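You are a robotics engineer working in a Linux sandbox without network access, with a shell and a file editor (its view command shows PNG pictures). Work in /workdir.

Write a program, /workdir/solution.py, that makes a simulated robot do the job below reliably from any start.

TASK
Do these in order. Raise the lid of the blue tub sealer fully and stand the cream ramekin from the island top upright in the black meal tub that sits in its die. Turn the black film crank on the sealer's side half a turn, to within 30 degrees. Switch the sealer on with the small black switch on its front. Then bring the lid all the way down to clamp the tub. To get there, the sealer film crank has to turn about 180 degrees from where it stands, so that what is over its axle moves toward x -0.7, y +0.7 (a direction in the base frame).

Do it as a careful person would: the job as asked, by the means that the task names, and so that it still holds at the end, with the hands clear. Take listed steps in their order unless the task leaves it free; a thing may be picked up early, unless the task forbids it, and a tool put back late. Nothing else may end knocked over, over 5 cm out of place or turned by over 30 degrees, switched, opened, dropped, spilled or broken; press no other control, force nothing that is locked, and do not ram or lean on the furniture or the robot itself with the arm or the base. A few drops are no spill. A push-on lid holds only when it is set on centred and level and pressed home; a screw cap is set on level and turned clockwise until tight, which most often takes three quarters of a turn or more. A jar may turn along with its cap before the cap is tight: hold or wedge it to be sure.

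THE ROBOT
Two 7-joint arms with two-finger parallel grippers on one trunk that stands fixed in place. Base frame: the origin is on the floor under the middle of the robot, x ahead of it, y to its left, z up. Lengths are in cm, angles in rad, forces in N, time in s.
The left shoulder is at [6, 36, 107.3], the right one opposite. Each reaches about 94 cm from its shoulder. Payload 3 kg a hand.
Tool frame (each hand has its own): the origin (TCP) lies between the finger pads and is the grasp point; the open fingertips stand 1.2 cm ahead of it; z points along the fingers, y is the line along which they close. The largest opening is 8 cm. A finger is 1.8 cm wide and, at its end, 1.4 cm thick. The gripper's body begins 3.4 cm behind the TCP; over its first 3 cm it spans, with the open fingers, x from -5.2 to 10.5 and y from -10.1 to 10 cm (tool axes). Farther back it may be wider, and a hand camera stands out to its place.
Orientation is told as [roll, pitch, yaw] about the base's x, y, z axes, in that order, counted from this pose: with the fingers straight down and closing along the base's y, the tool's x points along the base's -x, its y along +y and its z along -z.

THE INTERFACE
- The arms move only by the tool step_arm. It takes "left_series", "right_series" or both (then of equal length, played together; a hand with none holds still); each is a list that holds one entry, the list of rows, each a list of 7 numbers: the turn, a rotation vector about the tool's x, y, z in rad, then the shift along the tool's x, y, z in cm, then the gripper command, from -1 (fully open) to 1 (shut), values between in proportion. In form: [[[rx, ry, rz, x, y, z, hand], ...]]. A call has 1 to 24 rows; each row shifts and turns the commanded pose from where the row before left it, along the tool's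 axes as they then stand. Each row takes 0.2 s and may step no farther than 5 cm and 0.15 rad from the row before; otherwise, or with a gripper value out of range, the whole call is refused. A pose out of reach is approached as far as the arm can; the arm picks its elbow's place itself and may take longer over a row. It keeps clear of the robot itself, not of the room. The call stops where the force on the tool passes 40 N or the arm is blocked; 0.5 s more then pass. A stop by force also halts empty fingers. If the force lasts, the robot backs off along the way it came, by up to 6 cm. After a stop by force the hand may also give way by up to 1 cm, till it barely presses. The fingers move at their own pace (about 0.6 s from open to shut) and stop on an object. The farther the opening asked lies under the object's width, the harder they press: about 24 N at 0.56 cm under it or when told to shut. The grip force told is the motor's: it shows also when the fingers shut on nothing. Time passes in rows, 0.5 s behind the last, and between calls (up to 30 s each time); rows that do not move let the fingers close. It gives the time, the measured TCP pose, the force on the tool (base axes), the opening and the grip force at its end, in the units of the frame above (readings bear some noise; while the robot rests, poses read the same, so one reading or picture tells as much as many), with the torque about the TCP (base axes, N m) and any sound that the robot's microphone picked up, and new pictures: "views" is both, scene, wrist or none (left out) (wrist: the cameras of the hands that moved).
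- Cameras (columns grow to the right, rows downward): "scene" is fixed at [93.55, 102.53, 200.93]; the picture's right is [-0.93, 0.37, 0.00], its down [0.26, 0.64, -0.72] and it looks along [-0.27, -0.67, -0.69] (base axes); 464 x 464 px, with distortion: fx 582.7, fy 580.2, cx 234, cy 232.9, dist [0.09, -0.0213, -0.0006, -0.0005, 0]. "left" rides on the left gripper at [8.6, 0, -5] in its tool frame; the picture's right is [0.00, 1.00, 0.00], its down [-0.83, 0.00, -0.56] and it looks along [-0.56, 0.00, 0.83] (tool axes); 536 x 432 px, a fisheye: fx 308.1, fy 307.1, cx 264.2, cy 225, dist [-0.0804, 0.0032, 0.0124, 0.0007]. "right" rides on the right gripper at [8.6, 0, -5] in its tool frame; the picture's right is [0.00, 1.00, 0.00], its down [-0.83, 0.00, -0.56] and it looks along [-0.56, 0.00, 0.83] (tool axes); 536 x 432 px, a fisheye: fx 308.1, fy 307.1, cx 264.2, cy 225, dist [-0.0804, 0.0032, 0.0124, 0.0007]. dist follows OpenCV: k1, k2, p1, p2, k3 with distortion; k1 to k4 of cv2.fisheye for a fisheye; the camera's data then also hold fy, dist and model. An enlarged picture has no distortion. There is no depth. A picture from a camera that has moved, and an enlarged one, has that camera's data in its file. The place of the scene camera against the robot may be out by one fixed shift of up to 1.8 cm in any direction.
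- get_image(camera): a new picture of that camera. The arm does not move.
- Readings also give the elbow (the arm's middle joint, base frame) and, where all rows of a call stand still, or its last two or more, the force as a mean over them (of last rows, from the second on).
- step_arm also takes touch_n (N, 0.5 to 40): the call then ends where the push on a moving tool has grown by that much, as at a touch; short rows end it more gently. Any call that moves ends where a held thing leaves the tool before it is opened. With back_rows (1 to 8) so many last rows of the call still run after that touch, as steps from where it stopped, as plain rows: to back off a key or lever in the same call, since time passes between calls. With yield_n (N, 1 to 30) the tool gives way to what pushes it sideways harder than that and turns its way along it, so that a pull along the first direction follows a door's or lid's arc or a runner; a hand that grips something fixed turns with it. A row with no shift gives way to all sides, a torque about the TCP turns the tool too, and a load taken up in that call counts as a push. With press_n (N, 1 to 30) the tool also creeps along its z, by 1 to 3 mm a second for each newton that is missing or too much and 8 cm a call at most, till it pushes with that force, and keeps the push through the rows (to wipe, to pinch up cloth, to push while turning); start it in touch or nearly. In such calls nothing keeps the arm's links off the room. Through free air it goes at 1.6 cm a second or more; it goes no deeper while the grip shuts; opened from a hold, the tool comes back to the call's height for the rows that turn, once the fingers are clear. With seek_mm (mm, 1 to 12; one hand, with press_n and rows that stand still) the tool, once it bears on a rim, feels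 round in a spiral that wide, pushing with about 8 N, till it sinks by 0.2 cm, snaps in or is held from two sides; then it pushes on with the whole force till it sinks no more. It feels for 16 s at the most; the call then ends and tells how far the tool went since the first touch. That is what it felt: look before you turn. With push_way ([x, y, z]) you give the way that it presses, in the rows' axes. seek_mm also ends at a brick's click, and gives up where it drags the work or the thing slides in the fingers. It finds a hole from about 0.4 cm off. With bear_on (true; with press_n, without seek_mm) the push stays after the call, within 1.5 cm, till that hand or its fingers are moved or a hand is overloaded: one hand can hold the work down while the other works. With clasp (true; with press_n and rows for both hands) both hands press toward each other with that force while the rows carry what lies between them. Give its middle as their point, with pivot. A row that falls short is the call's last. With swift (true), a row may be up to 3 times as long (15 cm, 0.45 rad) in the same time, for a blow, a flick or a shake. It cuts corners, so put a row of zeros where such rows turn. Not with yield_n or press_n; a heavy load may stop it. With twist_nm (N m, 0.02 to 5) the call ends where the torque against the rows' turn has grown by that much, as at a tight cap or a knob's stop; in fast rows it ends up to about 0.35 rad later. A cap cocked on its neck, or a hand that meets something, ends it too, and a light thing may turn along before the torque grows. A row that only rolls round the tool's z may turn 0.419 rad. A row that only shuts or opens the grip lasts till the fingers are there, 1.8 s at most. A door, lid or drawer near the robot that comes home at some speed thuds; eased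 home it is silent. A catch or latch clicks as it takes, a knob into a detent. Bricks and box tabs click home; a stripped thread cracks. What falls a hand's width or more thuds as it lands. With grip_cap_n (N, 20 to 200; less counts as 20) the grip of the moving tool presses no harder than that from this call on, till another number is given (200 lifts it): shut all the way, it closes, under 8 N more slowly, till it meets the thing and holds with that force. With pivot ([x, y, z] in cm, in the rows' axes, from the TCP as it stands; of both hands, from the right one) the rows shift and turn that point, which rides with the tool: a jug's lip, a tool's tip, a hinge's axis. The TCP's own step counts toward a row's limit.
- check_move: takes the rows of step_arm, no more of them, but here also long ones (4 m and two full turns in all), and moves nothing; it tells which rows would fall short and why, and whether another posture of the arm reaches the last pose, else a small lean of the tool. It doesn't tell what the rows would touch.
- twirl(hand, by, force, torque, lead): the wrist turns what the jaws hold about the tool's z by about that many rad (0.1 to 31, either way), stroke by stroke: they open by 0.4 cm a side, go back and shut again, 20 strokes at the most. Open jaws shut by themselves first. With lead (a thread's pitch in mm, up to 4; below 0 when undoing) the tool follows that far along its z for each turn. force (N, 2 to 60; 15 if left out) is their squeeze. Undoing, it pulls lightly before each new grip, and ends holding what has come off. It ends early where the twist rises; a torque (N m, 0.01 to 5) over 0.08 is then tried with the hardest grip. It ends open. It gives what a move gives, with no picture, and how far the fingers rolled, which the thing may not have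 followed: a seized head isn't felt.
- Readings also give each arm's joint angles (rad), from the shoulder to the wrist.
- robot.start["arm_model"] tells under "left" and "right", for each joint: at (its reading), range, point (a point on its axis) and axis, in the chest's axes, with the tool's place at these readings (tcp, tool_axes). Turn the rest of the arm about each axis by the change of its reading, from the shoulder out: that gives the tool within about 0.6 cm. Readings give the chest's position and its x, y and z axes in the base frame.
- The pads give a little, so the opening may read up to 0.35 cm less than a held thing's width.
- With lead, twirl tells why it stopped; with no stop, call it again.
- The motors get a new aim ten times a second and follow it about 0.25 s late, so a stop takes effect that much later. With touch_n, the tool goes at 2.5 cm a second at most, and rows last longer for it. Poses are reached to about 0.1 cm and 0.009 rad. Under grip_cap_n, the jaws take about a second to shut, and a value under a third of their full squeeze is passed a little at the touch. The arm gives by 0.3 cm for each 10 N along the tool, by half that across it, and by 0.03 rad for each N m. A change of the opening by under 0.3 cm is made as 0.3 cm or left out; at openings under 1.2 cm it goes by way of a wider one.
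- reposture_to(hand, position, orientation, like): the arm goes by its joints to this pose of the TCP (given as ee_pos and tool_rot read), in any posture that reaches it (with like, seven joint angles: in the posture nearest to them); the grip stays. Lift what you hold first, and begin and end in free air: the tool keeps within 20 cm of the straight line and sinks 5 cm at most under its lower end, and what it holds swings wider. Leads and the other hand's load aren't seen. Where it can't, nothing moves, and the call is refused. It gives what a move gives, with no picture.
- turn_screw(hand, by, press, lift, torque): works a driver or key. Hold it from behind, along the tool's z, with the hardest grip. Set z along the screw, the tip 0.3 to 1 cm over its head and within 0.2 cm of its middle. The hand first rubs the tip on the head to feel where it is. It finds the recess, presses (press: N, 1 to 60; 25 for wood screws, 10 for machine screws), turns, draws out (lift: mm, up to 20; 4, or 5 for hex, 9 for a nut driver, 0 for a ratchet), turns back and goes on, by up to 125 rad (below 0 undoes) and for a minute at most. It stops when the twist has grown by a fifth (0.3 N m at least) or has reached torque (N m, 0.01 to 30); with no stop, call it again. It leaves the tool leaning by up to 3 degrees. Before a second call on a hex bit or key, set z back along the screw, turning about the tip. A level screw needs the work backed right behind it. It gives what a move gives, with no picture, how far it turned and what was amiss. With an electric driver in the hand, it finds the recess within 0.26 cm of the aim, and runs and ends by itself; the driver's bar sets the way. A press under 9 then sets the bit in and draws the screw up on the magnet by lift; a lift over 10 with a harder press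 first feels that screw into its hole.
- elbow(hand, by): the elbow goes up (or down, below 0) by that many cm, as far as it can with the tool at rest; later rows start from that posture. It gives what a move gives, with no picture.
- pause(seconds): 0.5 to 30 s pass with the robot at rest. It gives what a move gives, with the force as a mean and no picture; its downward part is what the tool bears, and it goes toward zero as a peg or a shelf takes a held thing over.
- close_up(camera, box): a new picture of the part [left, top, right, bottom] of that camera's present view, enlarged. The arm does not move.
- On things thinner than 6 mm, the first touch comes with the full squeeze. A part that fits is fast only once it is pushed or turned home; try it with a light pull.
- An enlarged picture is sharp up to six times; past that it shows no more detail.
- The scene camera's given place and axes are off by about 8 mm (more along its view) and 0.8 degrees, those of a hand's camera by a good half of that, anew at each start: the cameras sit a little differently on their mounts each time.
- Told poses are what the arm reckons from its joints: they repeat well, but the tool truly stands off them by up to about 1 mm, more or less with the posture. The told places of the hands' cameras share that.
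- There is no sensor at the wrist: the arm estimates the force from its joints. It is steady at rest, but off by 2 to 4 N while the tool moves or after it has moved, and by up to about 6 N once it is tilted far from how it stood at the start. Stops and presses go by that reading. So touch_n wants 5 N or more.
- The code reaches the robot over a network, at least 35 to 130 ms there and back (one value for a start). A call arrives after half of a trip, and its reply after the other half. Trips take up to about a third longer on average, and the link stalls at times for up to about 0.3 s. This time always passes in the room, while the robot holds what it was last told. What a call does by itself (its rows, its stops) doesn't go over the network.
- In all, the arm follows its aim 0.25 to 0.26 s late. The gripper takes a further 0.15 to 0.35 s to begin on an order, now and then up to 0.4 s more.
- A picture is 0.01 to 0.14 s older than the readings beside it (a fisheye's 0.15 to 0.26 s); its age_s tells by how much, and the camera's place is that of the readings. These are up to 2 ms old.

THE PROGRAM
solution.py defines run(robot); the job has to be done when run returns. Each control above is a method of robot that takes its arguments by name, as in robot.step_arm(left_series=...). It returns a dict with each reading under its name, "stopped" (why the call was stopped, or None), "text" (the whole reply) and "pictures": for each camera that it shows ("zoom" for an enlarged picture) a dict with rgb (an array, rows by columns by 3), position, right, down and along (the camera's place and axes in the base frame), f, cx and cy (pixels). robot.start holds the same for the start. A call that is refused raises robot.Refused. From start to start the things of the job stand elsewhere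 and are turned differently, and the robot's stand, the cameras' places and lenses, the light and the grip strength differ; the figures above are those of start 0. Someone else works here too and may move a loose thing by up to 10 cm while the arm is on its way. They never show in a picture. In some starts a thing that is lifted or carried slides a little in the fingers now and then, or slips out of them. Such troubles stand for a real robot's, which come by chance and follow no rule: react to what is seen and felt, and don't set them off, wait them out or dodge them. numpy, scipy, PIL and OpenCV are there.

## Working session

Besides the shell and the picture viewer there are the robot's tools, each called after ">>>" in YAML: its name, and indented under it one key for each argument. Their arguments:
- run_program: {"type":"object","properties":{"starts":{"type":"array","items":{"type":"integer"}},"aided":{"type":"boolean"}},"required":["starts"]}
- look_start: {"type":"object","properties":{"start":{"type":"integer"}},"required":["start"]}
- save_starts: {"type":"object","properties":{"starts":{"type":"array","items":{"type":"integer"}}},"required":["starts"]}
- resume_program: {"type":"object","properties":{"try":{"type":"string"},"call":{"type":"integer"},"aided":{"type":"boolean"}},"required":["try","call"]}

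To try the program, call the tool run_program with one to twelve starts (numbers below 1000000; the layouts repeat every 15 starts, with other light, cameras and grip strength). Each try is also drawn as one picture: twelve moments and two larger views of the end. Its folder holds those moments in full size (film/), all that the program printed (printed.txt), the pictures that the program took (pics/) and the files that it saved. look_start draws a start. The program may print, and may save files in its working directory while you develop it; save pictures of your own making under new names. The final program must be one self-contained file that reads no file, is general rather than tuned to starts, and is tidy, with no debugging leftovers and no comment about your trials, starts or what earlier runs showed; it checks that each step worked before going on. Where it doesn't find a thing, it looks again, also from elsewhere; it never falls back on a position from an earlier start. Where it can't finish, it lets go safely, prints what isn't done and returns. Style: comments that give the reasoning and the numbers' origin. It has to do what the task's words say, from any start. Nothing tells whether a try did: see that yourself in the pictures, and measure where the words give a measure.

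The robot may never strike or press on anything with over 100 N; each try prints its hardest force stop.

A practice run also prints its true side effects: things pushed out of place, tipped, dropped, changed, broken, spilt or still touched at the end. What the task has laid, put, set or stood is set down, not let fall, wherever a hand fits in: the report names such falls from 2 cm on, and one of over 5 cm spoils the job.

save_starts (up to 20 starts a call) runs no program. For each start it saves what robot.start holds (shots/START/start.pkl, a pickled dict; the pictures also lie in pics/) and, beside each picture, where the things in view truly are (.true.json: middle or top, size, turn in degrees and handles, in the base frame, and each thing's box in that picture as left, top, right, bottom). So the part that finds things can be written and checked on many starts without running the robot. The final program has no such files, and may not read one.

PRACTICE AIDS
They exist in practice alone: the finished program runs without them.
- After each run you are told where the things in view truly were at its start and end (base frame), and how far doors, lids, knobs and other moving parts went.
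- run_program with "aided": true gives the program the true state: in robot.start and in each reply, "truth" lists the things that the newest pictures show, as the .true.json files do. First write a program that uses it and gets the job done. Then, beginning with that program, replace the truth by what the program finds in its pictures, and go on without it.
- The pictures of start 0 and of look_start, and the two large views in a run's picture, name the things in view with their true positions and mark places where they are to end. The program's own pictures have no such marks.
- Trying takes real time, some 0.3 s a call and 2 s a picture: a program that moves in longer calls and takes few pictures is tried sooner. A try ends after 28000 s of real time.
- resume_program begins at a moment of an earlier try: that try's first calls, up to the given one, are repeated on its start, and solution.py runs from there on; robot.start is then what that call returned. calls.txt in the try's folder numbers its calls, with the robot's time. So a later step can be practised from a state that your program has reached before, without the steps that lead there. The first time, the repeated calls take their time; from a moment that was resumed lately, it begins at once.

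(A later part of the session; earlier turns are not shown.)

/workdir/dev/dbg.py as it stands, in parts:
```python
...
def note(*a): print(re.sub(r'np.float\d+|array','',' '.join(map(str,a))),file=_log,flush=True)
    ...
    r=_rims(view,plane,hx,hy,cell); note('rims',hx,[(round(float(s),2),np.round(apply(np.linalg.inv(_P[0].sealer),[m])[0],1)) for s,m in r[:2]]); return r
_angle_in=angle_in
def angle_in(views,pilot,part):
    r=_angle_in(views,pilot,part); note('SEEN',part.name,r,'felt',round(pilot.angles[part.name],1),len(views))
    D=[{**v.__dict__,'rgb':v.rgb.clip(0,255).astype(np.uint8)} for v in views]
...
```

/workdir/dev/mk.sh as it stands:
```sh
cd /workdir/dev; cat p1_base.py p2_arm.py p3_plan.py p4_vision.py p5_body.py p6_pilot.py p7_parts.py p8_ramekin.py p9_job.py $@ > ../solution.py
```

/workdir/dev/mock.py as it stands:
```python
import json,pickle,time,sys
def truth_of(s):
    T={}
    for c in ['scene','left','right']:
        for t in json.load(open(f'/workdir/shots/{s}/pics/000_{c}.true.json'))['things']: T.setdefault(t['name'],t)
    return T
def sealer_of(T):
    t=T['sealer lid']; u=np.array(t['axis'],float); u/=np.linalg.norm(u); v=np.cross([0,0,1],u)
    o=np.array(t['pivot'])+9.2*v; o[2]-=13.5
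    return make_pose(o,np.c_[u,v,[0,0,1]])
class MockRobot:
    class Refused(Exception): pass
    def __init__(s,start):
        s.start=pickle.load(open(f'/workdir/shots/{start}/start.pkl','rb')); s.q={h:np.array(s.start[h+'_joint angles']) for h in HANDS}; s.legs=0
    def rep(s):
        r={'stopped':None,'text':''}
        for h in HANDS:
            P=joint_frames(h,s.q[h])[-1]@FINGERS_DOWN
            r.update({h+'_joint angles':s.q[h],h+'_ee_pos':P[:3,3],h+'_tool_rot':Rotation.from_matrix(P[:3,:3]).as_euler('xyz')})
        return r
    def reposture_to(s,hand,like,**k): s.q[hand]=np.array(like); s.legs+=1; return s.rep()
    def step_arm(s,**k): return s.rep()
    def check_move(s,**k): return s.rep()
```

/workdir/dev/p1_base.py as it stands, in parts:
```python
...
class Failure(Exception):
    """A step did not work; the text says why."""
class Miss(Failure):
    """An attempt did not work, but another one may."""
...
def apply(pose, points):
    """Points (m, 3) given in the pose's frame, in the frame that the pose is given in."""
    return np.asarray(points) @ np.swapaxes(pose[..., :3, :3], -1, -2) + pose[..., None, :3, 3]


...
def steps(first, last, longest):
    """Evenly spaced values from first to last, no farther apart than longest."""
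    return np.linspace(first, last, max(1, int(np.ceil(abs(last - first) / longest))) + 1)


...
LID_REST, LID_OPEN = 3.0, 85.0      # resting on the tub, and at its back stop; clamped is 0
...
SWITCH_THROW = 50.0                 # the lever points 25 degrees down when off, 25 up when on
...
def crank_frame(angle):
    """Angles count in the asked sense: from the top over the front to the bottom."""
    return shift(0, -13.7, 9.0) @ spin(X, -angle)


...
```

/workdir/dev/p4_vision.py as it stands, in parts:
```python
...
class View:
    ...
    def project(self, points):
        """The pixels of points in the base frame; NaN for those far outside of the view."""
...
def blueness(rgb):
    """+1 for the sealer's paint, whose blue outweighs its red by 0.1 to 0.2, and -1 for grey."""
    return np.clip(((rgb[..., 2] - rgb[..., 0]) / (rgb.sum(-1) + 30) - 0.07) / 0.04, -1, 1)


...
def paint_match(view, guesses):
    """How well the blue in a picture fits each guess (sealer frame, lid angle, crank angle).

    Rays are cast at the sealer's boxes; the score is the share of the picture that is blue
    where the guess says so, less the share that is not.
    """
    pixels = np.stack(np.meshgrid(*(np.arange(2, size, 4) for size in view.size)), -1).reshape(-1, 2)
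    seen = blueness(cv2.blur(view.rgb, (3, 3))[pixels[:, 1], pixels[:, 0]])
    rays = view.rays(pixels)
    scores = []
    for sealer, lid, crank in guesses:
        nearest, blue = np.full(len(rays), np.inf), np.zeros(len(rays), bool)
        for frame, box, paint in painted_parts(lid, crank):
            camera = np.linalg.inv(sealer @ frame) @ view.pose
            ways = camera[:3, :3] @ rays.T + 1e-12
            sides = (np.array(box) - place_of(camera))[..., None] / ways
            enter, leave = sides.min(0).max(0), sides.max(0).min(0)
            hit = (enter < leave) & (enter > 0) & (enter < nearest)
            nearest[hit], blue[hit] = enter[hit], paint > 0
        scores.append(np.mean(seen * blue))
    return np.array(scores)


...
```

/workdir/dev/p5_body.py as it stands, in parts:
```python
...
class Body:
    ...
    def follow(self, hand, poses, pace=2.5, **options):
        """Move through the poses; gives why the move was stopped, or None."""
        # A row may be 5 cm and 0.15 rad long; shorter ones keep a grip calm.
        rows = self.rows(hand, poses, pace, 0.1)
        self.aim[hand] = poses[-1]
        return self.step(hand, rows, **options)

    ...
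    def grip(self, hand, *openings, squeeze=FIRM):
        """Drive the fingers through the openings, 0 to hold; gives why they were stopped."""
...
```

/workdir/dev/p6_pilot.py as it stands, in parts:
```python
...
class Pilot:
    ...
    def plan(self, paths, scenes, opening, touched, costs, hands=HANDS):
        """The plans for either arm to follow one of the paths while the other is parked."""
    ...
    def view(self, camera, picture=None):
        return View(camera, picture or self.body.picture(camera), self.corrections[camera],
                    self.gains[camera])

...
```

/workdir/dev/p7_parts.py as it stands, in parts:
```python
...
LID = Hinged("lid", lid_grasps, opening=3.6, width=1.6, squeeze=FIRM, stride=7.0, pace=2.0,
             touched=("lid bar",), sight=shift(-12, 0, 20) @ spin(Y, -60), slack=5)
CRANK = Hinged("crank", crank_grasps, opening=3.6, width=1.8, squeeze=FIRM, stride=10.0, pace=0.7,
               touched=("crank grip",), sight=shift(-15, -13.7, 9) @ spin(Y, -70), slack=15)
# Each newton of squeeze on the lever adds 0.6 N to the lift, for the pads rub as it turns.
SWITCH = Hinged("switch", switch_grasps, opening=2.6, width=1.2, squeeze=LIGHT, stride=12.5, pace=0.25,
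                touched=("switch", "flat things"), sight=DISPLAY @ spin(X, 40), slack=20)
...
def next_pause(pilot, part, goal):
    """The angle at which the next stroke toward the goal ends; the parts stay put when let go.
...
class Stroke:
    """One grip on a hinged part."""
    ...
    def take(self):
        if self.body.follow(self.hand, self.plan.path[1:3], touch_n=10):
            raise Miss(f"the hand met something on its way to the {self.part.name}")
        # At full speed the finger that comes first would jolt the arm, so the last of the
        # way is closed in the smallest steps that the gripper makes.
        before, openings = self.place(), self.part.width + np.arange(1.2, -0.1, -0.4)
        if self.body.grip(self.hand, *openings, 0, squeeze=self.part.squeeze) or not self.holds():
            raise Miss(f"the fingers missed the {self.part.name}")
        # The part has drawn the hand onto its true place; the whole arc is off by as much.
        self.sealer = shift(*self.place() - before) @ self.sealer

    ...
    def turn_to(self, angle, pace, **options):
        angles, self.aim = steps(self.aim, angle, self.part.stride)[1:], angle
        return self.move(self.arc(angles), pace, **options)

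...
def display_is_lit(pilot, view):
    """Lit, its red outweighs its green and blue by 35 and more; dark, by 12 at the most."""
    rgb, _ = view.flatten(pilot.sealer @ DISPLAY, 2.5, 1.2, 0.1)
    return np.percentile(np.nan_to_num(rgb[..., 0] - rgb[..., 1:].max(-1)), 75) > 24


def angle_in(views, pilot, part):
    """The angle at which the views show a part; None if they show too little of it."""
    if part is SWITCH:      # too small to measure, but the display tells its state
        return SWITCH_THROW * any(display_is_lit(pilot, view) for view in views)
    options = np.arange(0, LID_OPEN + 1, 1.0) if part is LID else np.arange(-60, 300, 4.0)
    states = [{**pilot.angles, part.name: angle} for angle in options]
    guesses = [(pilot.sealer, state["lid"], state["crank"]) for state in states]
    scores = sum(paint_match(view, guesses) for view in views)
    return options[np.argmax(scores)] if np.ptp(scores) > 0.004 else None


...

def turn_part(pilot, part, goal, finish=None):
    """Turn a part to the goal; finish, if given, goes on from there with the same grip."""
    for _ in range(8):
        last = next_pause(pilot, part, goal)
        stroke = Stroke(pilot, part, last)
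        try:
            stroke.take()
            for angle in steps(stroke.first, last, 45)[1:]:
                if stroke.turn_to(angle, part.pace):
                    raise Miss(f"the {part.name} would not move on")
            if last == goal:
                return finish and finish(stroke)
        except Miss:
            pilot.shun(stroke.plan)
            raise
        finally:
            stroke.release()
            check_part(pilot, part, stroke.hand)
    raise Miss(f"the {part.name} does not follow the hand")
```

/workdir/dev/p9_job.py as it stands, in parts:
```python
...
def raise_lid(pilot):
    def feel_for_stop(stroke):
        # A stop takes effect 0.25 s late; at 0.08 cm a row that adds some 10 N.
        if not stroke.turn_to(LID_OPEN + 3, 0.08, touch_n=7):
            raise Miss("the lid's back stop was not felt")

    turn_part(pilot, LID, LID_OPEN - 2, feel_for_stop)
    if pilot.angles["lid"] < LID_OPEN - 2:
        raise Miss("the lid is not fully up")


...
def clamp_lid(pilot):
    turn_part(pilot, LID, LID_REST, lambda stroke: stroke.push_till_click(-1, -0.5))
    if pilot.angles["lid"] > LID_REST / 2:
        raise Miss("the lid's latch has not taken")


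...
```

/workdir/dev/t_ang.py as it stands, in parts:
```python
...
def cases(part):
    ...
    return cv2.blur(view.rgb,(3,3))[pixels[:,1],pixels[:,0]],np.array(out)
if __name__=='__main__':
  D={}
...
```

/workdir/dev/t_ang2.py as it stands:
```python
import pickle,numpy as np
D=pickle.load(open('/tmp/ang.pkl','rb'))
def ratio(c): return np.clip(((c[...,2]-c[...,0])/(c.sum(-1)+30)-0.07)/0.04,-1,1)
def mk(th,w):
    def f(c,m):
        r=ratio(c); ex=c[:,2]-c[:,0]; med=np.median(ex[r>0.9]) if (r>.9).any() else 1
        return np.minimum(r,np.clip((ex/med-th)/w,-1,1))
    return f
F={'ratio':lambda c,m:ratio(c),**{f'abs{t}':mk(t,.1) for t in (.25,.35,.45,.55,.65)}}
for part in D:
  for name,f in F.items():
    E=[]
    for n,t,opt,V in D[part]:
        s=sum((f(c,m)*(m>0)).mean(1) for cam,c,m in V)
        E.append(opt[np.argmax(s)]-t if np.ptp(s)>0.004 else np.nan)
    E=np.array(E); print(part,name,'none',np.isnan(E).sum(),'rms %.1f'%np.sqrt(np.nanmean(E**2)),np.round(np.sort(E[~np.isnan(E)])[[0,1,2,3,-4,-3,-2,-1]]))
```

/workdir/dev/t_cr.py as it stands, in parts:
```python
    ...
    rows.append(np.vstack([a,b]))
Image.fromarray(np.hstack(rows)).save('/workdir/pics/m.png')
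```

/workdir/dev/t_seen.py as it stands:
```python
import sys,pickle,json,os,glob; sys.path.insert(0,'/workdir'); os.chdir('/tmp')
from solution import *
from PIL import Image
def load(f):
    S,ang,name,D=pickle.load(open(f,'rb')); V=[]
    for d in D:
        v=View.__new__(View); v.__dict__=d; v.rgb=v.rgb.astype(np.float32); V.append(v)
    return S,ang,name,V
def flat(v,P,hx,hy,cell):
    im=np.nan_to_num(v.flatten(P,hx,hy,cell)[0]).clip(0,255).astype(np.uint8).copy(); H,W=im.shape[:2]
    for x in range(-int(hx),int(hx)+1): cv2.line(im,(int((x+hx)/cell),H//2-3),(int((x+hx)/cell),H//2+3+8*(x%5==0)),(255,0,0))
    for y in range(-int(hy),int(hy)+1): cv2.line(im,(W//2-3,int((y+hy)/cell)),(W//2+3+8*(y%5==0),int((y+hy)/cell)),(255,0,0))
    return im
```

```bash
cd /workdir; cat >> dev/t_ang2.py <<'E'
f=mk(.35,.1)
for n,t,opt,V in D['crank']:
    print(n,t,V[0][0],*[round(opt[np.argmax(sum((g(c,m)*(m>0)).mean(1) for cam,c,m in V))]-t) for g in (F['ratio'],f)],end=' | ')
E
python3 dev/t_ang2.py | tail -1
cat > dev/t_cr2.py <<'E'
exec(open('/workdir/dev/t_ang.py').read().split("if __name__")[0])
T=[]
for f,S,ang,V,t in cases('crank'):
    v=V[-1]; a=(255*(v.rgb.clip(0,255)/255)**0.7).astype(np.uint8).copy(); a=cv2.resize(a,None,fx=2,fy=2)
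    th=np.linspace(0,2*np.pi,17)
    for x in (-14.2,-19.3):
        P=v.project(apply(S@crank_frame(t),np.c_[x+0*th,.9*np.cos(th),3.4+.9*np.sin(th)]))*2+.5
        cv2.polylines(a,[np.nan_to_num(P).astype(np.int32)],False,(0,255,0),1)
    c=v.project(apply(S@crank_frame(t),[(-16,0,2)]))[0]*2
    im=cv2.getRectSubPix(a,(240,240),tuple(map(float,c))); cv2.putText(im,f[:-4].replace('start','').replace('seen',''),(2,12),0,.45,(255,0,0)); T.append(im)
T=T[-28:]
T+=[T[0]*0]*(-len(T)%7)
Image.fromarray(np.vstack([np.hstack(T[i:i+7]) for i in range(0,len(T),7)])).save('/workdir/pics/m.png')
E
python3 dev/t_cr2.py
```

```text
014_start2/seen085.pkl 181.3 left 7 7 | 014_start3/seen082.pkl 92.2 right -4 -4 | 014_start3/seen098.pkl 176.5 right 4 8 | 014_start5/seen081.pkl 176.7 left 7 7 | 014_start6/seen082.pkl 176.7 left -1 -1 | 014_start7/seen083.pkl 180.1 left 8 8 | 015_start10/seen082.pkl 181.3 left 3 3 | 015_start11/seen087.pkl 178.6 left 9 -3 | 015_start12/seen077.pkl 89.5 right -2 -2 | 015_start12/seen093.pkl 180.9 right 3 3 | 015_start13/seen070.pkl 87.2 left 5 5 | 015_start13/seen083.pkl 155.1 left 13 9 | 015_start13/seen093.pkl 174.6 left 13 9 | 015_start14/seen085.pkl 181.5 right 6 6 | 015_start7/seen089.pkl 181.6 left 6 6 | 015_start8/seen076.pkl 180.7 left 7 3 | 015_start9/seen086.pkl 176.9 right -5 -5 | 017_start15/seen084.pkl 181.2 right 43 15 | 017_start15/seen089.pkl 181.2 right 39 27 | 017_start15/seen099.pkl 181.2 left 23 23 | 017_start15/seen113.pkl 181.1 right 7 7 | 017_start15/seen117.pkl 181.1 right 11 11 | 017_start15/seen125.pkl 181.1 left 27 11 | 017_start15/seen139.pkl 180.5 left 12 8 | 017_start16/seen117.pkl 181.4 left 11 11 | 017_start17/seen089.pkl 177.4 left -5 -9 | 017_start19/seen065.pkl 34.5 right -2 -2 | 017_start19/seen077.pkl 99.5 right 0 0 |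 017_start19/seen087.pkl 135.3 right 1 1 | 017_start19/seen097.pkl 152.8 right 3 3 | 017_start19/seen107.pkl 174.1 right 2 2 | 017_start22/seen084.pkl 183.0 left 9 5 | 017_start26/seen096.pkl 180.5 left 12 8 | 017_start27/seen077.pkl 91.6 right -4 0 | 017_start27/seen092.pkl 178.1 right 6 2 | 017_start28/seen070.pkl 90.7 left -7 -3 | 017_start28/seen083.pkl 180.3 left 12 4 | 
```

View /workdir/pics/m.png

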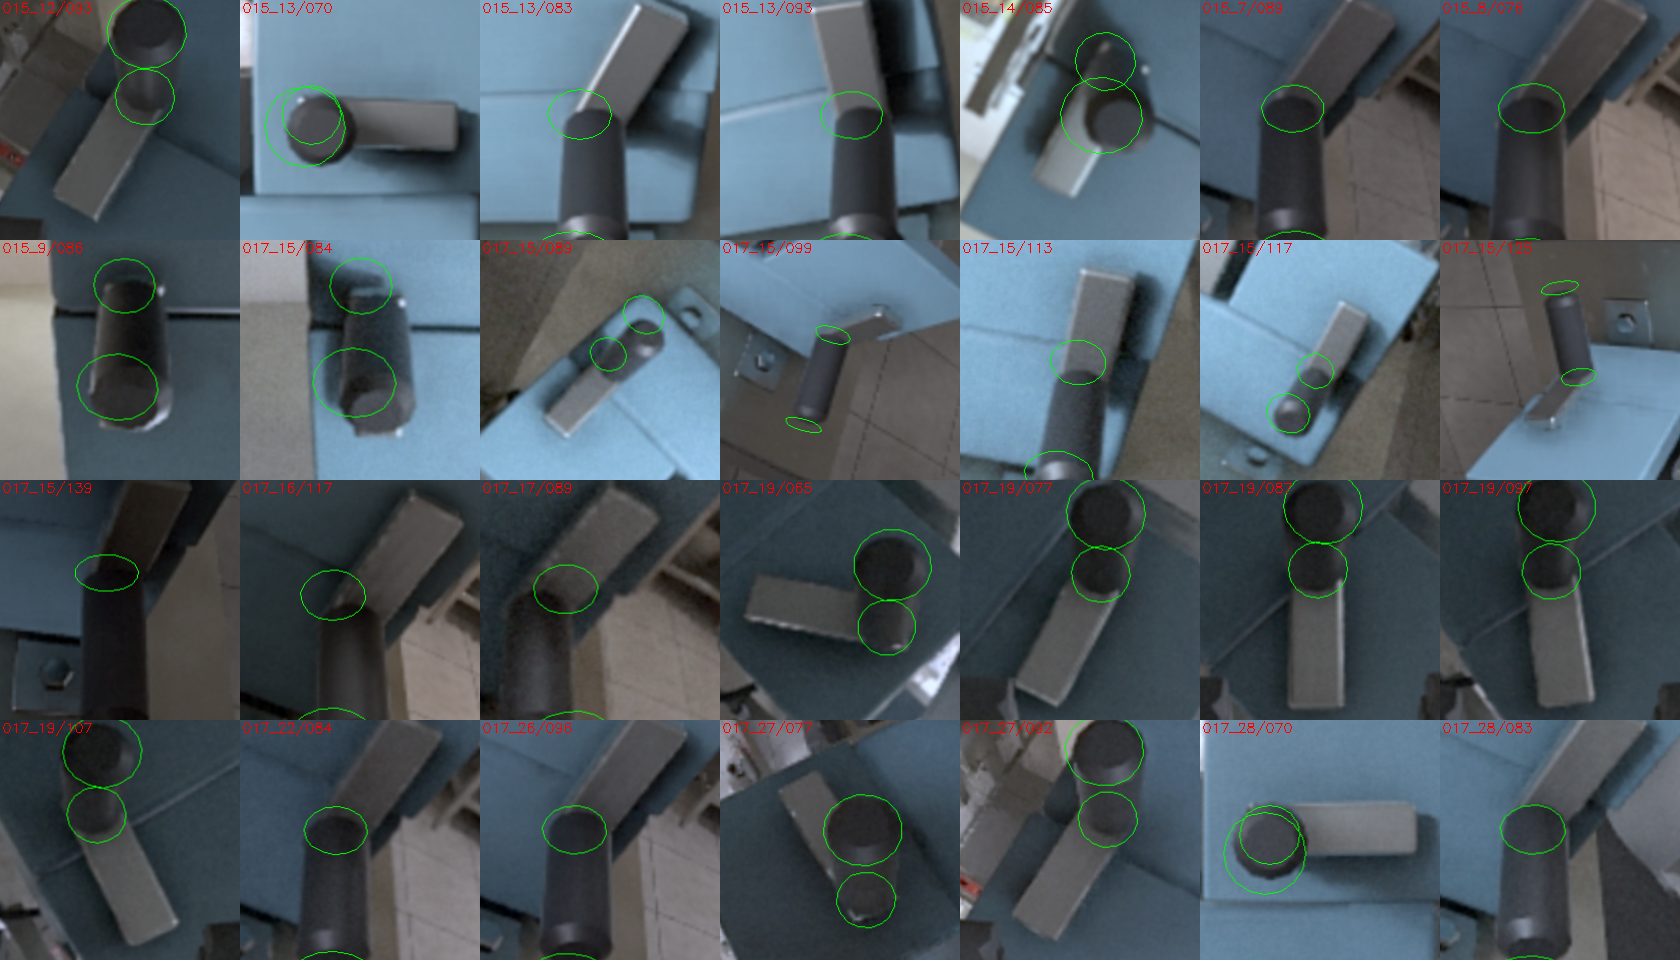

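```bash
cd /workdir; cat > dev/t_ang3.py <<'E'
exec(open('/workdir/dev/t_ang2.py').read().split('for part in D')[0])
for part,w,offs in (('crank',8,(0,-30,30,-60,60,-90,-180)),('lid',2,(0,-10,10,-20,20,-60))):
  for name in ('ratio','abs0.35','abs0.45'):
    f=F[name]; R={o:[] for o in offs}
    for n,t,opt,V in D[part]:
        s=sum((f(c,m)*(m>0)).mean(1) for cam,c,m in V)
        for o in offs:
            k=np.abs(opt-t-o)<=w
            if k.any(): R[o].append((s.max()-s[k].max())/np.ptp(s))
    print(part,name,'true worst',np.round(np.sort(R[0])[-4:],2),*[f'{o}: {np.round(np.percentile(R[o],[10,50]),2)}' for o in offs[1:]])
E
python3 dev/t_ang3.py
```

```text
crank ratio true worst [0.09 0.09 0.27 0.39] -30: [0.41 0.56] 30: [0.04 0.15] -60: [0.73 0.92] 60: [0.15 0.26] -90: [0.67 0.87] -180: [0.23 0.48]
crank abs0.35 true worst [0.04 0.06 0.11 0.11] -30: [0.37 0.52] 30: [0.02 0.16] -60: [0.77 0.91] 60: [0.21 0.29] -90: [0.69 0.91] -180: [0.29 0.55]
crank abs0.45 true worst [0.04 0.05 0.1  0.15] -30: [0.31 0.49] 30: [0.03 0.17] -60: [0.71 0.92] 60: [0.21 0.31] -90: [0.67 0.91] -180: [0.32 0.55]
lid ratio true worst [0.   0.   0.   0.02] -10: [0.31 0.5 ] 10: [0.35 0.48] -20: [0.62 0.78] 20: [0.43 0.68] -60: [0.94 0.98]
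lid abs0.35 true worst [0.   0.   0.   0.02] -10: [0.29 0.48] 10: [0.32 0.43] -20: [0.62 0.77] 20: [0.4 0.6] -60: [0.95 0.98]
lid abs0.45 true worst [0.   0.   0.   0.03] -10: [0.28 0.48] 10: [0.28 0.43] -20: [0.61 0.77] 20: [0.37 0.58] -60: [0.94 0.98]
```

```bash
cd /workdir; grep -h -A1 -E "gap (0|1|2)\.[0-9] " runs/017_start{16,22,26,28}/log.txt | cut -c1-150
python3 - <<'E'
p='dev/p4_vision.py'; s=open(p).read()
s=s.replace('''    seen = blueness(cv2.blur(view.rgb, (3, 3))[pixels[:, 1], pixels[:, 0]])
''','''    rgb = cv2.blur(view.rgb, (3, 3))[pixels[:, 1], pixels[:, 0]]
    seen, excess = blueness(rgb), rgb[:, 2] - rgb[:, 0]
    if seen.max() == 1:     # black parts mirror the paint's hue, but at under a third of its strength
        seen[excess < 0.35 * np.median(excess[seen == 1])] = -1
''')
open(p,'w').write(s)
p='dev/p7_parts.py'; s=open(p).read()
a=s.index('def angle_in('); b=s.index('def turn_part(')
s=s[:a]+'''def angles_in(views, pilot, part):
    """The angles of a part that fit the views, best first; none if they show too little of it.

    Shine and shadow can cost the true angle a tenth of the scores' range; a fifth is allowed.
    """
    if part is SWITCH:      # too small to measure, but the display tells its state
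        return [SWITCH_THROW * any(display_is_lit(pilot, view) for view in views)]
    options = np.arange(0, LID_OPEN + 1, 1.0) if part is LID else np.arange(-60, 300, 4.0)
    states = [{**pilot.angles, part.name: angle} for angle in options]
    guesses = [(pilot.sealer, state["lid"], state["crank"]) for state in states]
    scores = sum(paint_match(view, guesses) for view in views)
    if np.ptp(scores) < 0.004:
        return []
    return [options[i] for i in np.argsort(-scores) if scores[i] > scores.max() - np.ptp(scores) / 5]


def check_part(pilot, part, hand):
    """Look whether a part that was let go stands where it was felt; else note where it does."""
    felt = pilot.angles[part.name]
    views = [pilot.view(hand)] + [pilot.view("scene")] * (part is LID)
    for look in range(3):
        if look:
            views.append(pilot.look(pilot.sealer @ part.sight, 28, (0, 15, 30, 45), views[1:]))
        fitting = angles_in(views, pilot, part)
        if any(abs(angle - felt) < part.slack for angle in fitting):
            pilot.angles[part.name] = felt
            return
        if fitting:
            pilot.angles[part.name] = fitting[0]
    if not fitting:
        raise Failure(f"the {part.name} cannot be seen")


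'''+s[b:]
s=s.replace('slack=5)','slack=3)').replace('slack=15)','slack=8)')
s=s.replace('''        if self.body.follow(self.hand, self.plan.path[1:3], touch_n=10):
            raise Miss(f"the hand met something on its way to the {self.part.name}")
''','''        # The last 3.5 cm are slow, so that a finger that lands on the part stops gently.
        for pose, pace in zip(self.plan.path[1:], (2.5, 0.25)):
            if self.body.follow(self.hand, [pose], pace, touch_n=10):
                raise Miss(f"the hand met something on its way to the {self.part.name}")
''')
open(p,'w').write(s)
p='dev/dbg.py'; s=open(p).read()
s=s.replace('''_angle_in=angle_in
def angle_in(views,pilot,part):
    r=_angle_in(views,pilot,part); note('SEEN',part.name,r,''','''_angle_in=angles_in
def angles_in(views,pilot,part):
    r=_angle_in(views,pilot,part); note('SEEN',part.name,r and (r[0],min(r),max(r)),''')
open(p,'w').write(s)
E
sh dev/mk.sh; cat dev/t_sv2.py | head -30
```

```text
143 step l t 225.9 at [-1.95 16.52 14.86] F [-1.7 -1.6  4. ] w 1.59 i14 dq 0.02 gap 2.9 m 0.59 
144 step l t 226.7 at [-1.95 16.52 14.83] F [-1.9 -1.8  6.2] w 1.59 i14 dq 0.02 gap 2.9 m 0.59 
145 step l t 227.4 at [-1.95 16.55 14.81] F [-2.8 -1.6  8.8] w 1.59 i14 dq 0.02 gap 2.8 m 0.59 
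146 step l t 228.2 at [-1.95 16.55 14.73] F [-3.4 -1.6 11. ] w 1.59 i14 dq 0.03 gap 2.8 m 0.58 
147 step l t 229.0 at [-1.95 16.55 14.69] F [-4.4 -3.2 14.1] w 1.59 i14 dq 0.03 gap 2.6 m 0.58 
148 step l t 229.7 at [-1.96 16.54 14.61] F [-4.9 -2.7 16.2] w 1.59 i14 dq 0.03 gap 2.5 m 0.58 
149 step l t 230.5 at [-1.96 16.55 14.56] F [-4.9 -2.8 18.8] w 1.59 i14 dq 0.03 gap 2.5 m 0.57 
150 step l t 231.2 at [-1.94 16.56 14.52] F [-6.2 -2.4 20.5] w 1.59 i14 dq 0.04 gap 2.4 m 0.57 
151 step l t 232.0 at [-1.94 16.56 14.47] F [-6.7 -2.4 23.2] w 1.59 i14 dq 0.04 gap 2.3 m 0.57 
152 step l t 232.8 at [-1.96 16.56 13.74] F [-3.1 -1.8  9.4] w 1.59 i14 dq 0.05 gap 1.7 m 0.56 ['heard: click']
153 step l t 233.5 at [-1.96 16.56 13.77] F [-1.  -1.1  3.6] w 1.59 i14 dq 0.05 gap 1.7 m 0.56 
154 step l t 234.7 at [-1.96 16.57 13.76] F [-0.4 -0.7  1. ] w 3.6 i14 dq 0.05 gap 1.6 m 0.56 
155 step l t 236.0 at [-5.5  22.61 13.95] F [-1.3 -1.9  0.4] w 3.6 i16 dq 0.06 gap 1.8 m 0.69 
156 pic left [(([0. , 3.4, 8.9]), 0)] {'r lid': 0.1, 'crank': 181.4, 'witch': 49.8}
--
111 step l t 176.5 at [-1.79 16.84 14.8 ] F [-3.4  4.7 12. ] w 1.59 i14 dq 0.08 gap 2.9 m 0.49 
112 step l t 177.3 at [-1.8  16.85 14.72] F [-3.8  5.  14.8] w 1.59 i14 dq 0.08 gap 2.7 m 0.49 
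113 step l t 178.1 at [-1.79 16.84 14.61] F [-4.9  4.6 19.9] w 1.59 i14 dq 0.10 gap 2.5 m 0.49 
114 step l t 178.9 at [-1.78 16.87 14.57] F [-4.9  5.7 24. ] w 1.59 i14 dq 0.10 gap 2.5 m 0.49 
115 step l t 179.9 at [-1.79 16.84 13.91] F [-2.2  3.6  2.4] w 1.59 i14 dq 0.13 gap 1.9 m 0.50 ['heard: click']
116 step l t 180.7 at [-1.79 16.84 13.86] F [-3.8  5.4  4. ] w 1.59 i14 dq 0.14 gap 1.8 m 0.50 
117 step l t 182.6 at [-1.79 16.83 13.91] F [-1.1 -0.1  1. ] w 3.59 i14 dq 0.13 gap 1.9 m 0.49 
118 step l t 184.0 at [-3.56 23.39 13.99] F [-0.1 -2.8  0.8] w 3.59 i16 dq 0.17 gap 2.0 m 0.38 
119 pic left [(([-0.2,  2.7,  8.9]), 0)] {'r lid': 0.1, 'crank': 183.0, 'witch': 49.9}
--
125 step l t 196.5 at [-2.01 16.7  14.75] F [-4.3 -4.6  3. ] w 1.58 i14 dq 0.01 gap 2.9 m 0.60 
126 step l t 197.3 at [-2.02 16.72 14.7 ] F [-5.  -4.4  7.5] w 1.58 i14 dq 0.02 gap 2.8 m 0.60 
127 step l t 198.1 at [-2.02 16.71 14.67] F [-4.2 -4.9  8.3] w 1.58 i14 dq 0.03 gap 2.7 m 0.60 
128 step l t 198.9 at [-1.99 16.71 14.59] F [-6.1 -5.2 12.2] w 1.58 i14 dq 0.03 gap 2.6 m 0.59 
129 step l t 199.7 at [-1.99 16.71 14.55] F [-6.3 -5.3 14.6] w 1.58 i14 dq 0.03 gap 2.5 m 0.59 
130 step l t 200.5 at [-2.   16.7  14.55] F [-4.8 -5.9 17.1] w 1.58 i14 dq 0.04 gap 2.5 m 0.59 
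131 step l t 201.3 at [-2.   16.7  14.51] F [-5.9 -6.6 19.9] w 1.58 i14 dq 0.04 gap 2.4 m 0.59 
132 step l t 202.1 at [-1.99 16.71 14.45] F [-6.7 -7.  21.8] w 1.58 i14 dq 0.04 gap 2.4 m 0.58 
133 step l t 202.9 at [-1.98 16.71 14.41] F [-8.3 -7.4 24.7] w 1.58 i14 dq 0.05 gap 2.3 m 0.58 
134 step l t 203.7 at [-1.99 16.74 13.66] F [-3.5 -2.9 10.5] w 1.58 i14 dq 0.06 gap 1.5 m 0.57 ['heard: click']
135 step l t 204.4 at [-1.99 16.73 13.71] F [-5.9 -3.1  2.4] w 1.58 i14 dq 0.05 gap 1.7 m 0.58 
136 step l t 206.0 at [-1.99 16.74 13.74] F [-3.9  1.8  0.2] w 3.58 i14 dq 0.05 gap 1.8 m 0.58 
137 step l t 207.4 at [-5.47 22.97 13.96] F [-3.4 -0.9 -0.1] w 3.58 i16 dq 0.07 gap 1.9 m 0.70 
138 pic left [(([0.4, 2.7, 8.9]), 0)] {'r lid': 0.1, 'crank': 180.5, 'witch': 49.8}
--
95 step r t 171.9 at [10.01 16.97  3.25] F [ 0.2 -1.4  0.4] w 2.55 i2 dq 0.01 gap 2.3 m 0.75 
96 step r t 174.0 at [10.24 16.97  3.27] F [ 2.9 -0.8 -0.1] w 1.23 i2 dq 0.01 gap 2.2 m 0.76 
97 step r t 175.6 at [10.24 17.08  3.56] F [  0.8  -2.5 -18.6] w 1.26 i3 dq 0.01 gap 2.2 m 0.75 
98 step r t 177.1 at [10.27 17.06  5.  ] F [-0.5  0.3 -2.4] w 1.26 i6 dq 0.01 gap 2.4 m 0.74 
99 step r t 177.9 at [10.27 17.06  5.  ] F [-0.5 -0.5 -3.3] w 1.26 i6 dq 0.01 gap 2.4 m 0.74 
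100 step r t 179.2 at [10.27 17.05  5.09] F [-0.2 -1.4 -0.5] w 2.55 i6 dq 0.01 gap 2.5 m 0.74 ['heard: click']
101 step r t 180.6 at [10.97 19.14 11.66] F [-0.1 -0.2  0.7] w 2.55 i8 dq 0.01 gap 4.7 m 0.73 
import sys,pickle,json,os; sys.path.insert(0,'/workdir'); os.chdir('/tmp')
from solution import *
from PIL import Image
ims=[]
for run_ in ('011_start0','011_start4'):
  for tag in ('lid','switch','clamp'):
    S,ang,J,V=pickle.load(open(f'/workdir/runs/{run_}/{tag}.pkl','rb'))
    row=[]
    for d in V:
        v=View.__new__(View); v.__dict__=d; v.rgb=v.rgb.astype(np.float32)
        P=S@shift(2.7,15,3.65)@spin(X,-90)
        rgb,_=v.flatten(P,2.5,1.2,0.1)
        red=(rgb[...,0]-rgb[...,1:].max(-1))
        print(run_,tag,v.camera,'seen',np.isfinite(red).mean().round(2),'red pct',np.round(np.percentile(np.nan_to_num(red),[50,75,90,99])), 'share',np.mean(red>40).round(2))
        row.append(np.nan_to_num(v.flatten(P,4,2,0.025)[0]).astype(np.uint8))
    ims.append(np.hstack(row))
Image.fromarray(np.vstack(ims)).save('/workdir/pics/m.png')
```

```bash
cd /workdir; python3 - <<'E'
p='dev/p7_parts.py'; s=open(p).read()
s=s.replace('''    """Turn a part to the goal; finish, if given, goes on from there with the same grip."""
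    for _ in range(8):
        last = next_pause(pilot, part, goal)
        stroke = Stroke(pilot, part, last)
        try:
            stroke.take()
            for angle in steps(stroke.first, last, 45)[1:]:
                if stroke.turn_to(angle, part.pace):
                    raise Miss(f"the {part.name} would not move on")
            if last == goal:
                return finish and finish(stroke)
''','''    """Turn a part to the goal; finish, if given, does the last 3 degrees by feel."""
    for _ in range(8):
        last = next_pause(pilot, part, goal)
        stroke = Stroke(pilot, part, last)
        spare = 3 * np.sign(goal - stroke.first) if finish and last == goal else 0
        try:
            stroke.take()
            for angle in steps(stroke.first, last - spare, 45)[1:]:
                if stroke.turn_to(angle, part.pace):
                    raise Miss(f"the {part.name} would not move on")
            if last == goal:
                return finish and finish(stroke)
''')
open(p,'w').write(s)
p='dev/p9_job.py'; s=open(p).read()
s=s.replace("turn_part(pilot, LID, LID_OPEN - 2, feel_for_stop)","turn_part(pilot, LID, LID_OPEN, feel_for_stop)")
s=s.replace("turn_part(pilot, LID, LID_REST, lambda","turn_part(pilot, LID, 0, lambda")
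open(p,'w').write(s)
E
sh dev/mk.sh; cat dev/t_see.py; cat dev/t_plan.py
```

```text
import os
worst=[]
for s in sorted(os.listdir('/workdir/shots'),key=int):
    T=truth_of(s); d=pickle.load(open(f'/workdir/shots/{s}/start.pkl','rb')); S=sealer_of(T); t0=time.time()
    V=[View(c,d['pictures'][c],np.eye(4),grey_gains(d['pictures'][c])) for c in ('scene','left','right')]
    F=find_sealer(V)
    if F is None: print(s,'NONE'); continue
    E=np.linalg.inv(S)@F; level=shift(50,0,103.2)
    n=''.join(v.camera[0] if find_label(v,level,110,.25) is not None else '-' for v in V)
    m=sum(paint_match(v,[(F,3,0),(F@shift(0,3.5,0)@spin(Z,180),3,0)]) for v in V)
    print(f'{s}:{n} {length(E[:2,3]):.1f} {np.degrees(np.arctan2(E[1,0],E[0,0])):.1f} {m[1]/m[0]:.2f}',end=' | ')
import sys,os; sys.path.insert(0,'/workdir'); os.chdir('/tmp')
import solution; from solution import *
exec(open('/workdir/dev/mock.py').read())
def show(name,P,p,t0,extra=''):
    print(f' | {name} {p.hand[0]} {p.score:.2f} m{joint_margin(p.joints).min():.2f} {extra} l{P.body.robot.legs} {time.time()-t0:.0f}s',end='',flush=True); P.body.robot.legs=0
def setup(s):
    T=truth_of(s); r=MockRobot(s); P=Pilot(Body(r)); P.sealer=sealer_of(T); P.doubt=0.0
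    return P,np.array(T['ramekin']['centre'])+[0,0,2]
def swing(P,part,b):
    while P.angles[part.name]!=b:
        t0=time.time(); e=next_pause(P,part,b); a=P.angles[part.name]; p=P.begin(plan_stroke(P,part,a,e),part.opening)
        show(f'{part.name} {a:.0f}-{e:.0f}',P,p,t0,'c%.2f'%part.grasps(np.array([a,e]))[1][p.choice]); P.body.robot.q[p.hand]=p.joints[-1]; P.body.call('step_arm'); P.angles[part.name]=e
if __name__=='__main__':
  for s in sys.argv[1:]:
    P,rim=setup(s); print('\nL',s,end='')
    def carry_():
        t0=time.time(); p=P.begin(plan_carry(P,rim),2.4); show('carry',P,p,t0); P.body.robot.q[p.hand]=p.joints[-1]; P.body.call('step_arm'); P.loaded=True
    for f in (lambda:swing(P,LID,83),carry_,lambda:swing(P,CRANK,180),lambda:swing(P,SWITCH,50),lambda:swing(P,LID,3)):
        try: f()
        except Failure as e: print('   FAIL',e,end='')
  print()
```

```bash
cd /workdir; (echo "import sys,os,time,pickle; sys.path.insert(0,'/workdir'); os.chdir('/tmp'); from solution import *; exec(open('/workdir/dev/mock.py').read())"; cat dev/t_see.py) > /tmp/a.py; python3 /tmp/a.py; sed -i 's/LID,83/LID,85/; s/LID,3)/LID,0)/' dev/t_plan.py; (python3 dev/t_plan.py 0 1 2 3 4 5 6 > /tmp/o1 & python3 dev/t_plan.py 7 8 9 10 11 12 13 14 > /tmp/o2; wait); cat /tmp/o1 /tmp/o2 | sed 's/ m[0-9.]*//g; s/ l[0-9]* [0-9]*s//g; s/ c[0-9.]*[0-9]//g'
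```

```text
0:slr 3.3 -0.0 0.56 | 1:slr 0.7 0.0 0.86 | 2:slr 0.5 0.0 0.85 | 3:slr 1.0 0.0 0.79 | 4:s-r 1.1 0.0 0.67 | 5:slr 0.7 -0.0 0.72 | 6:sl- 0.9 -0.0 0.62 | 7:slr 1.1 -0.0 0.69 | 8:slr 1.0 0.0 0.81 | 9:slr 0.5 -0.0 0.65 | 10:slr 1.5 -0.0 0.70 | 11:slr 0.5 0.0 0.80 | 12:slr 0.5 0.0 0.70 | 13:slr 0.4 0.0 0.90 | 14:slr 0.4 -0.0 0.66 | 15:slr 1.7 -0.0 0.61 | 16:slr 1.0 0.0 0.81 | 17:slr 1.0 0.0 0.79 | 18:slr 1.8 0.0 0.73 | 19:s-r 2.2 -1.5 0.87 | 20:slr 0.3 -0.0 0.67 | 21:slr 0.1 -0.0 0.62 | 22:slr 1.0 -0.0 0.72 | 23:slr 0.3 0.0 0.81 | 24:slr 1.1 -0.0 0.78 | 25:slr 0.5 -0.0 0.75 | 26:slr 1.0 0.0 0.72 | 27:slr 1.5 0.0 0.71 | 28:slr 0.2 0.0 0.82 | 29:slr 2.3 -0.0 0.79 | 30:slr 1.0 -1.5 0.68 | 31:slr 0.5 0.0 0.85 | 32:slr 0.6 0.0 0.78 | 33:slr 0.4 0.0 0.71 | 34:s-r 0.1 0.0 0.82 | 35:slr 0.4 -0.0 0.72 | 36:slr 0.6 -0.0 0.70 | 37:slr 0.3 -0.0 0.53 | 38:slr 0.7 0.0 0.78 | 39:sl- 0.7 -0.0 0.69 | 40:slr 1.5 -0.0 0.76 | 41:slr 0.5 0.0 0.81 | 42:slr 1.3 0.0 0.67 | 43:slr 1.2 0.0 0.90 | 44:slr 0.5 -0.0 0.64 | 45:sl- 0.8 -0.0 0.47 | 49:s-r 0.4 0.0 0.70 | 54:slr 2.0 -0.0 0.76 | 56:slr 0.1 0.0 0.85 | 57:slr 1.2 0.0 0.68 | 58:slr 0.1 0.0 0.87 | 59:slr 0.5 -0.0 0.56 | 73:slr 0.4 0.0 0.86 | 88:slr 0.4 0.0 0.89 | 103:slr 1.3 0.0 0.91 | 
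L 0 | lid 3-44 l 2.52 | lid 44-85 l 2.15 | carry l 2.61  | crank 0-180 r 1.91 | switch 0-50 l 2.53 | lid 85-42 l 2.02 | lid 42-0 l 2.57
L 1 | lid 3-44 l 2.64 | lid 44-85 l 2.50 | carry l 2.52  | crank 0-180 l 2.16 | switch 0-50 l 2.49 | lid 85-42 l 2.47 | lid 42-0 l 2.69
L 2 | lid 3-44 l 2.65 | lid 44-85 l 2.50 | carry l 2.54  | crank 0-180 l 2.15 | switch 0-50 l 2.49 | lid 85-42 l 2.47 | lid 42-0 l 2.69
L 3 | lid 3-85 r 2.60 | carry r 2.73  | crank 0-90 r 2.33 | crank 90-180 r 2.10 | switch 0-50 r 1.70 | lid 85-0 r 2.58
L 4 | lid 3-85 r 2.64 | carry r 2.58  | crank 0-45 r 2.05 | crank 45-79 r 2.05 | crank 79-129 r 1.62 | crank 129-155 r 1.88 | crank 155-180 r 1.80 | switch 0-50 r 2.44 | lid 85-0 r 2.59
L 5 | lid 3-44 l 2.58 | lid 44-85 l 2.57 | carry l 2.52  | crank 0-180 l 1.93 | switch 0-50 l 2.46 | lid 85-42 l 2.48 | lid 42-0 l 2.65
L 6 | lid 3-44 l 2.58 | lid 44-85 l 2.57 | carry l 2.54  | crank 0-180 l 1.93 | switch 0-50 l 2.46 | lid 85-42 l 2.48 | lid 42-0 l 2.65

L 7 | lid 3-44 l 2.59 | lid 44-85 l 2.61 | carry l 2.60  | crank 0-180 l 1.98 | switch 0-50 l 2.53 | lid 85-42 l 2.52 | lid 42-0 l 2.68
L 8 | lid 3-85 l 2.49 | carry l 2.66  | crank 0-180 l 2.09 | switch 0-50 l 2.43 | lid 85-0 l 2.50
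L 9 | lid 3-44 l 2.55 | lid 44-85 l 2.41 | carry l 2.25  | crank 0-180 r 1.86 | switch 0-50 l 2.52 | lid 85-42 l 2.36 | lid 42-0 l 2.64
L 10 | lid 3-44 l 2.59 | lid 44-85 l 2.60 | carry l 2.61  | crank 0-180 l 1.98 | switch 0-50 l 2.51 | lid 85-42 l 2.54 | lid 42-0 l 2.68
L 11 | lid 3-44 l 2.67 | lid 44-85 l 2.50 | carry l 2.53  | crank 0-180 l 2.13 | switch 0-50 l 2.49 | lid 85-42 l 2.47 | lid 42-0 l 2.69
L 12 | lid 3-85 r 2.56 | carry r 2.58  | crank 0-90 r 2.32 | crank 90-180 r 1.99 | switch 0-50 r 1.16 | lid 85-0 r 2.56
L 13 | lid 3-85 r 2.11 | carry l 2.08  | crank 0-90 l 2.42 | crank 90-180 l 2.00 | switch 0-50 r 1.60 | lid 85-0 r 2.00
L 14 | lid 3-44 l 2.50 | lid 44-85 l 1.92 | carry l 2.65  | crank 0-180 r 2.13 | switch 0-50 l 2.52 | lid 85-64 l 2.07 | lid 64-32 l 2.56 | lid 32-0 l 2.63/workdir/solution.py:730: UserWarning: Gimbal lock detected. Setting third angle to zero since it is not possible to uniquely determine all angles.
  reply = getattr(self.robot, control)(**arguments)
/workdir/solution.py:730: UserWarning: Gimbal lock detected. Setting third angle to zero since it is not possible to uniquely determine all angles.
  reply = getattr(self.robot, control)(**arguments)
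```

```bash
cd /workdir; sh dev/mk.sh dbg.py
```

```text
(no output)
```

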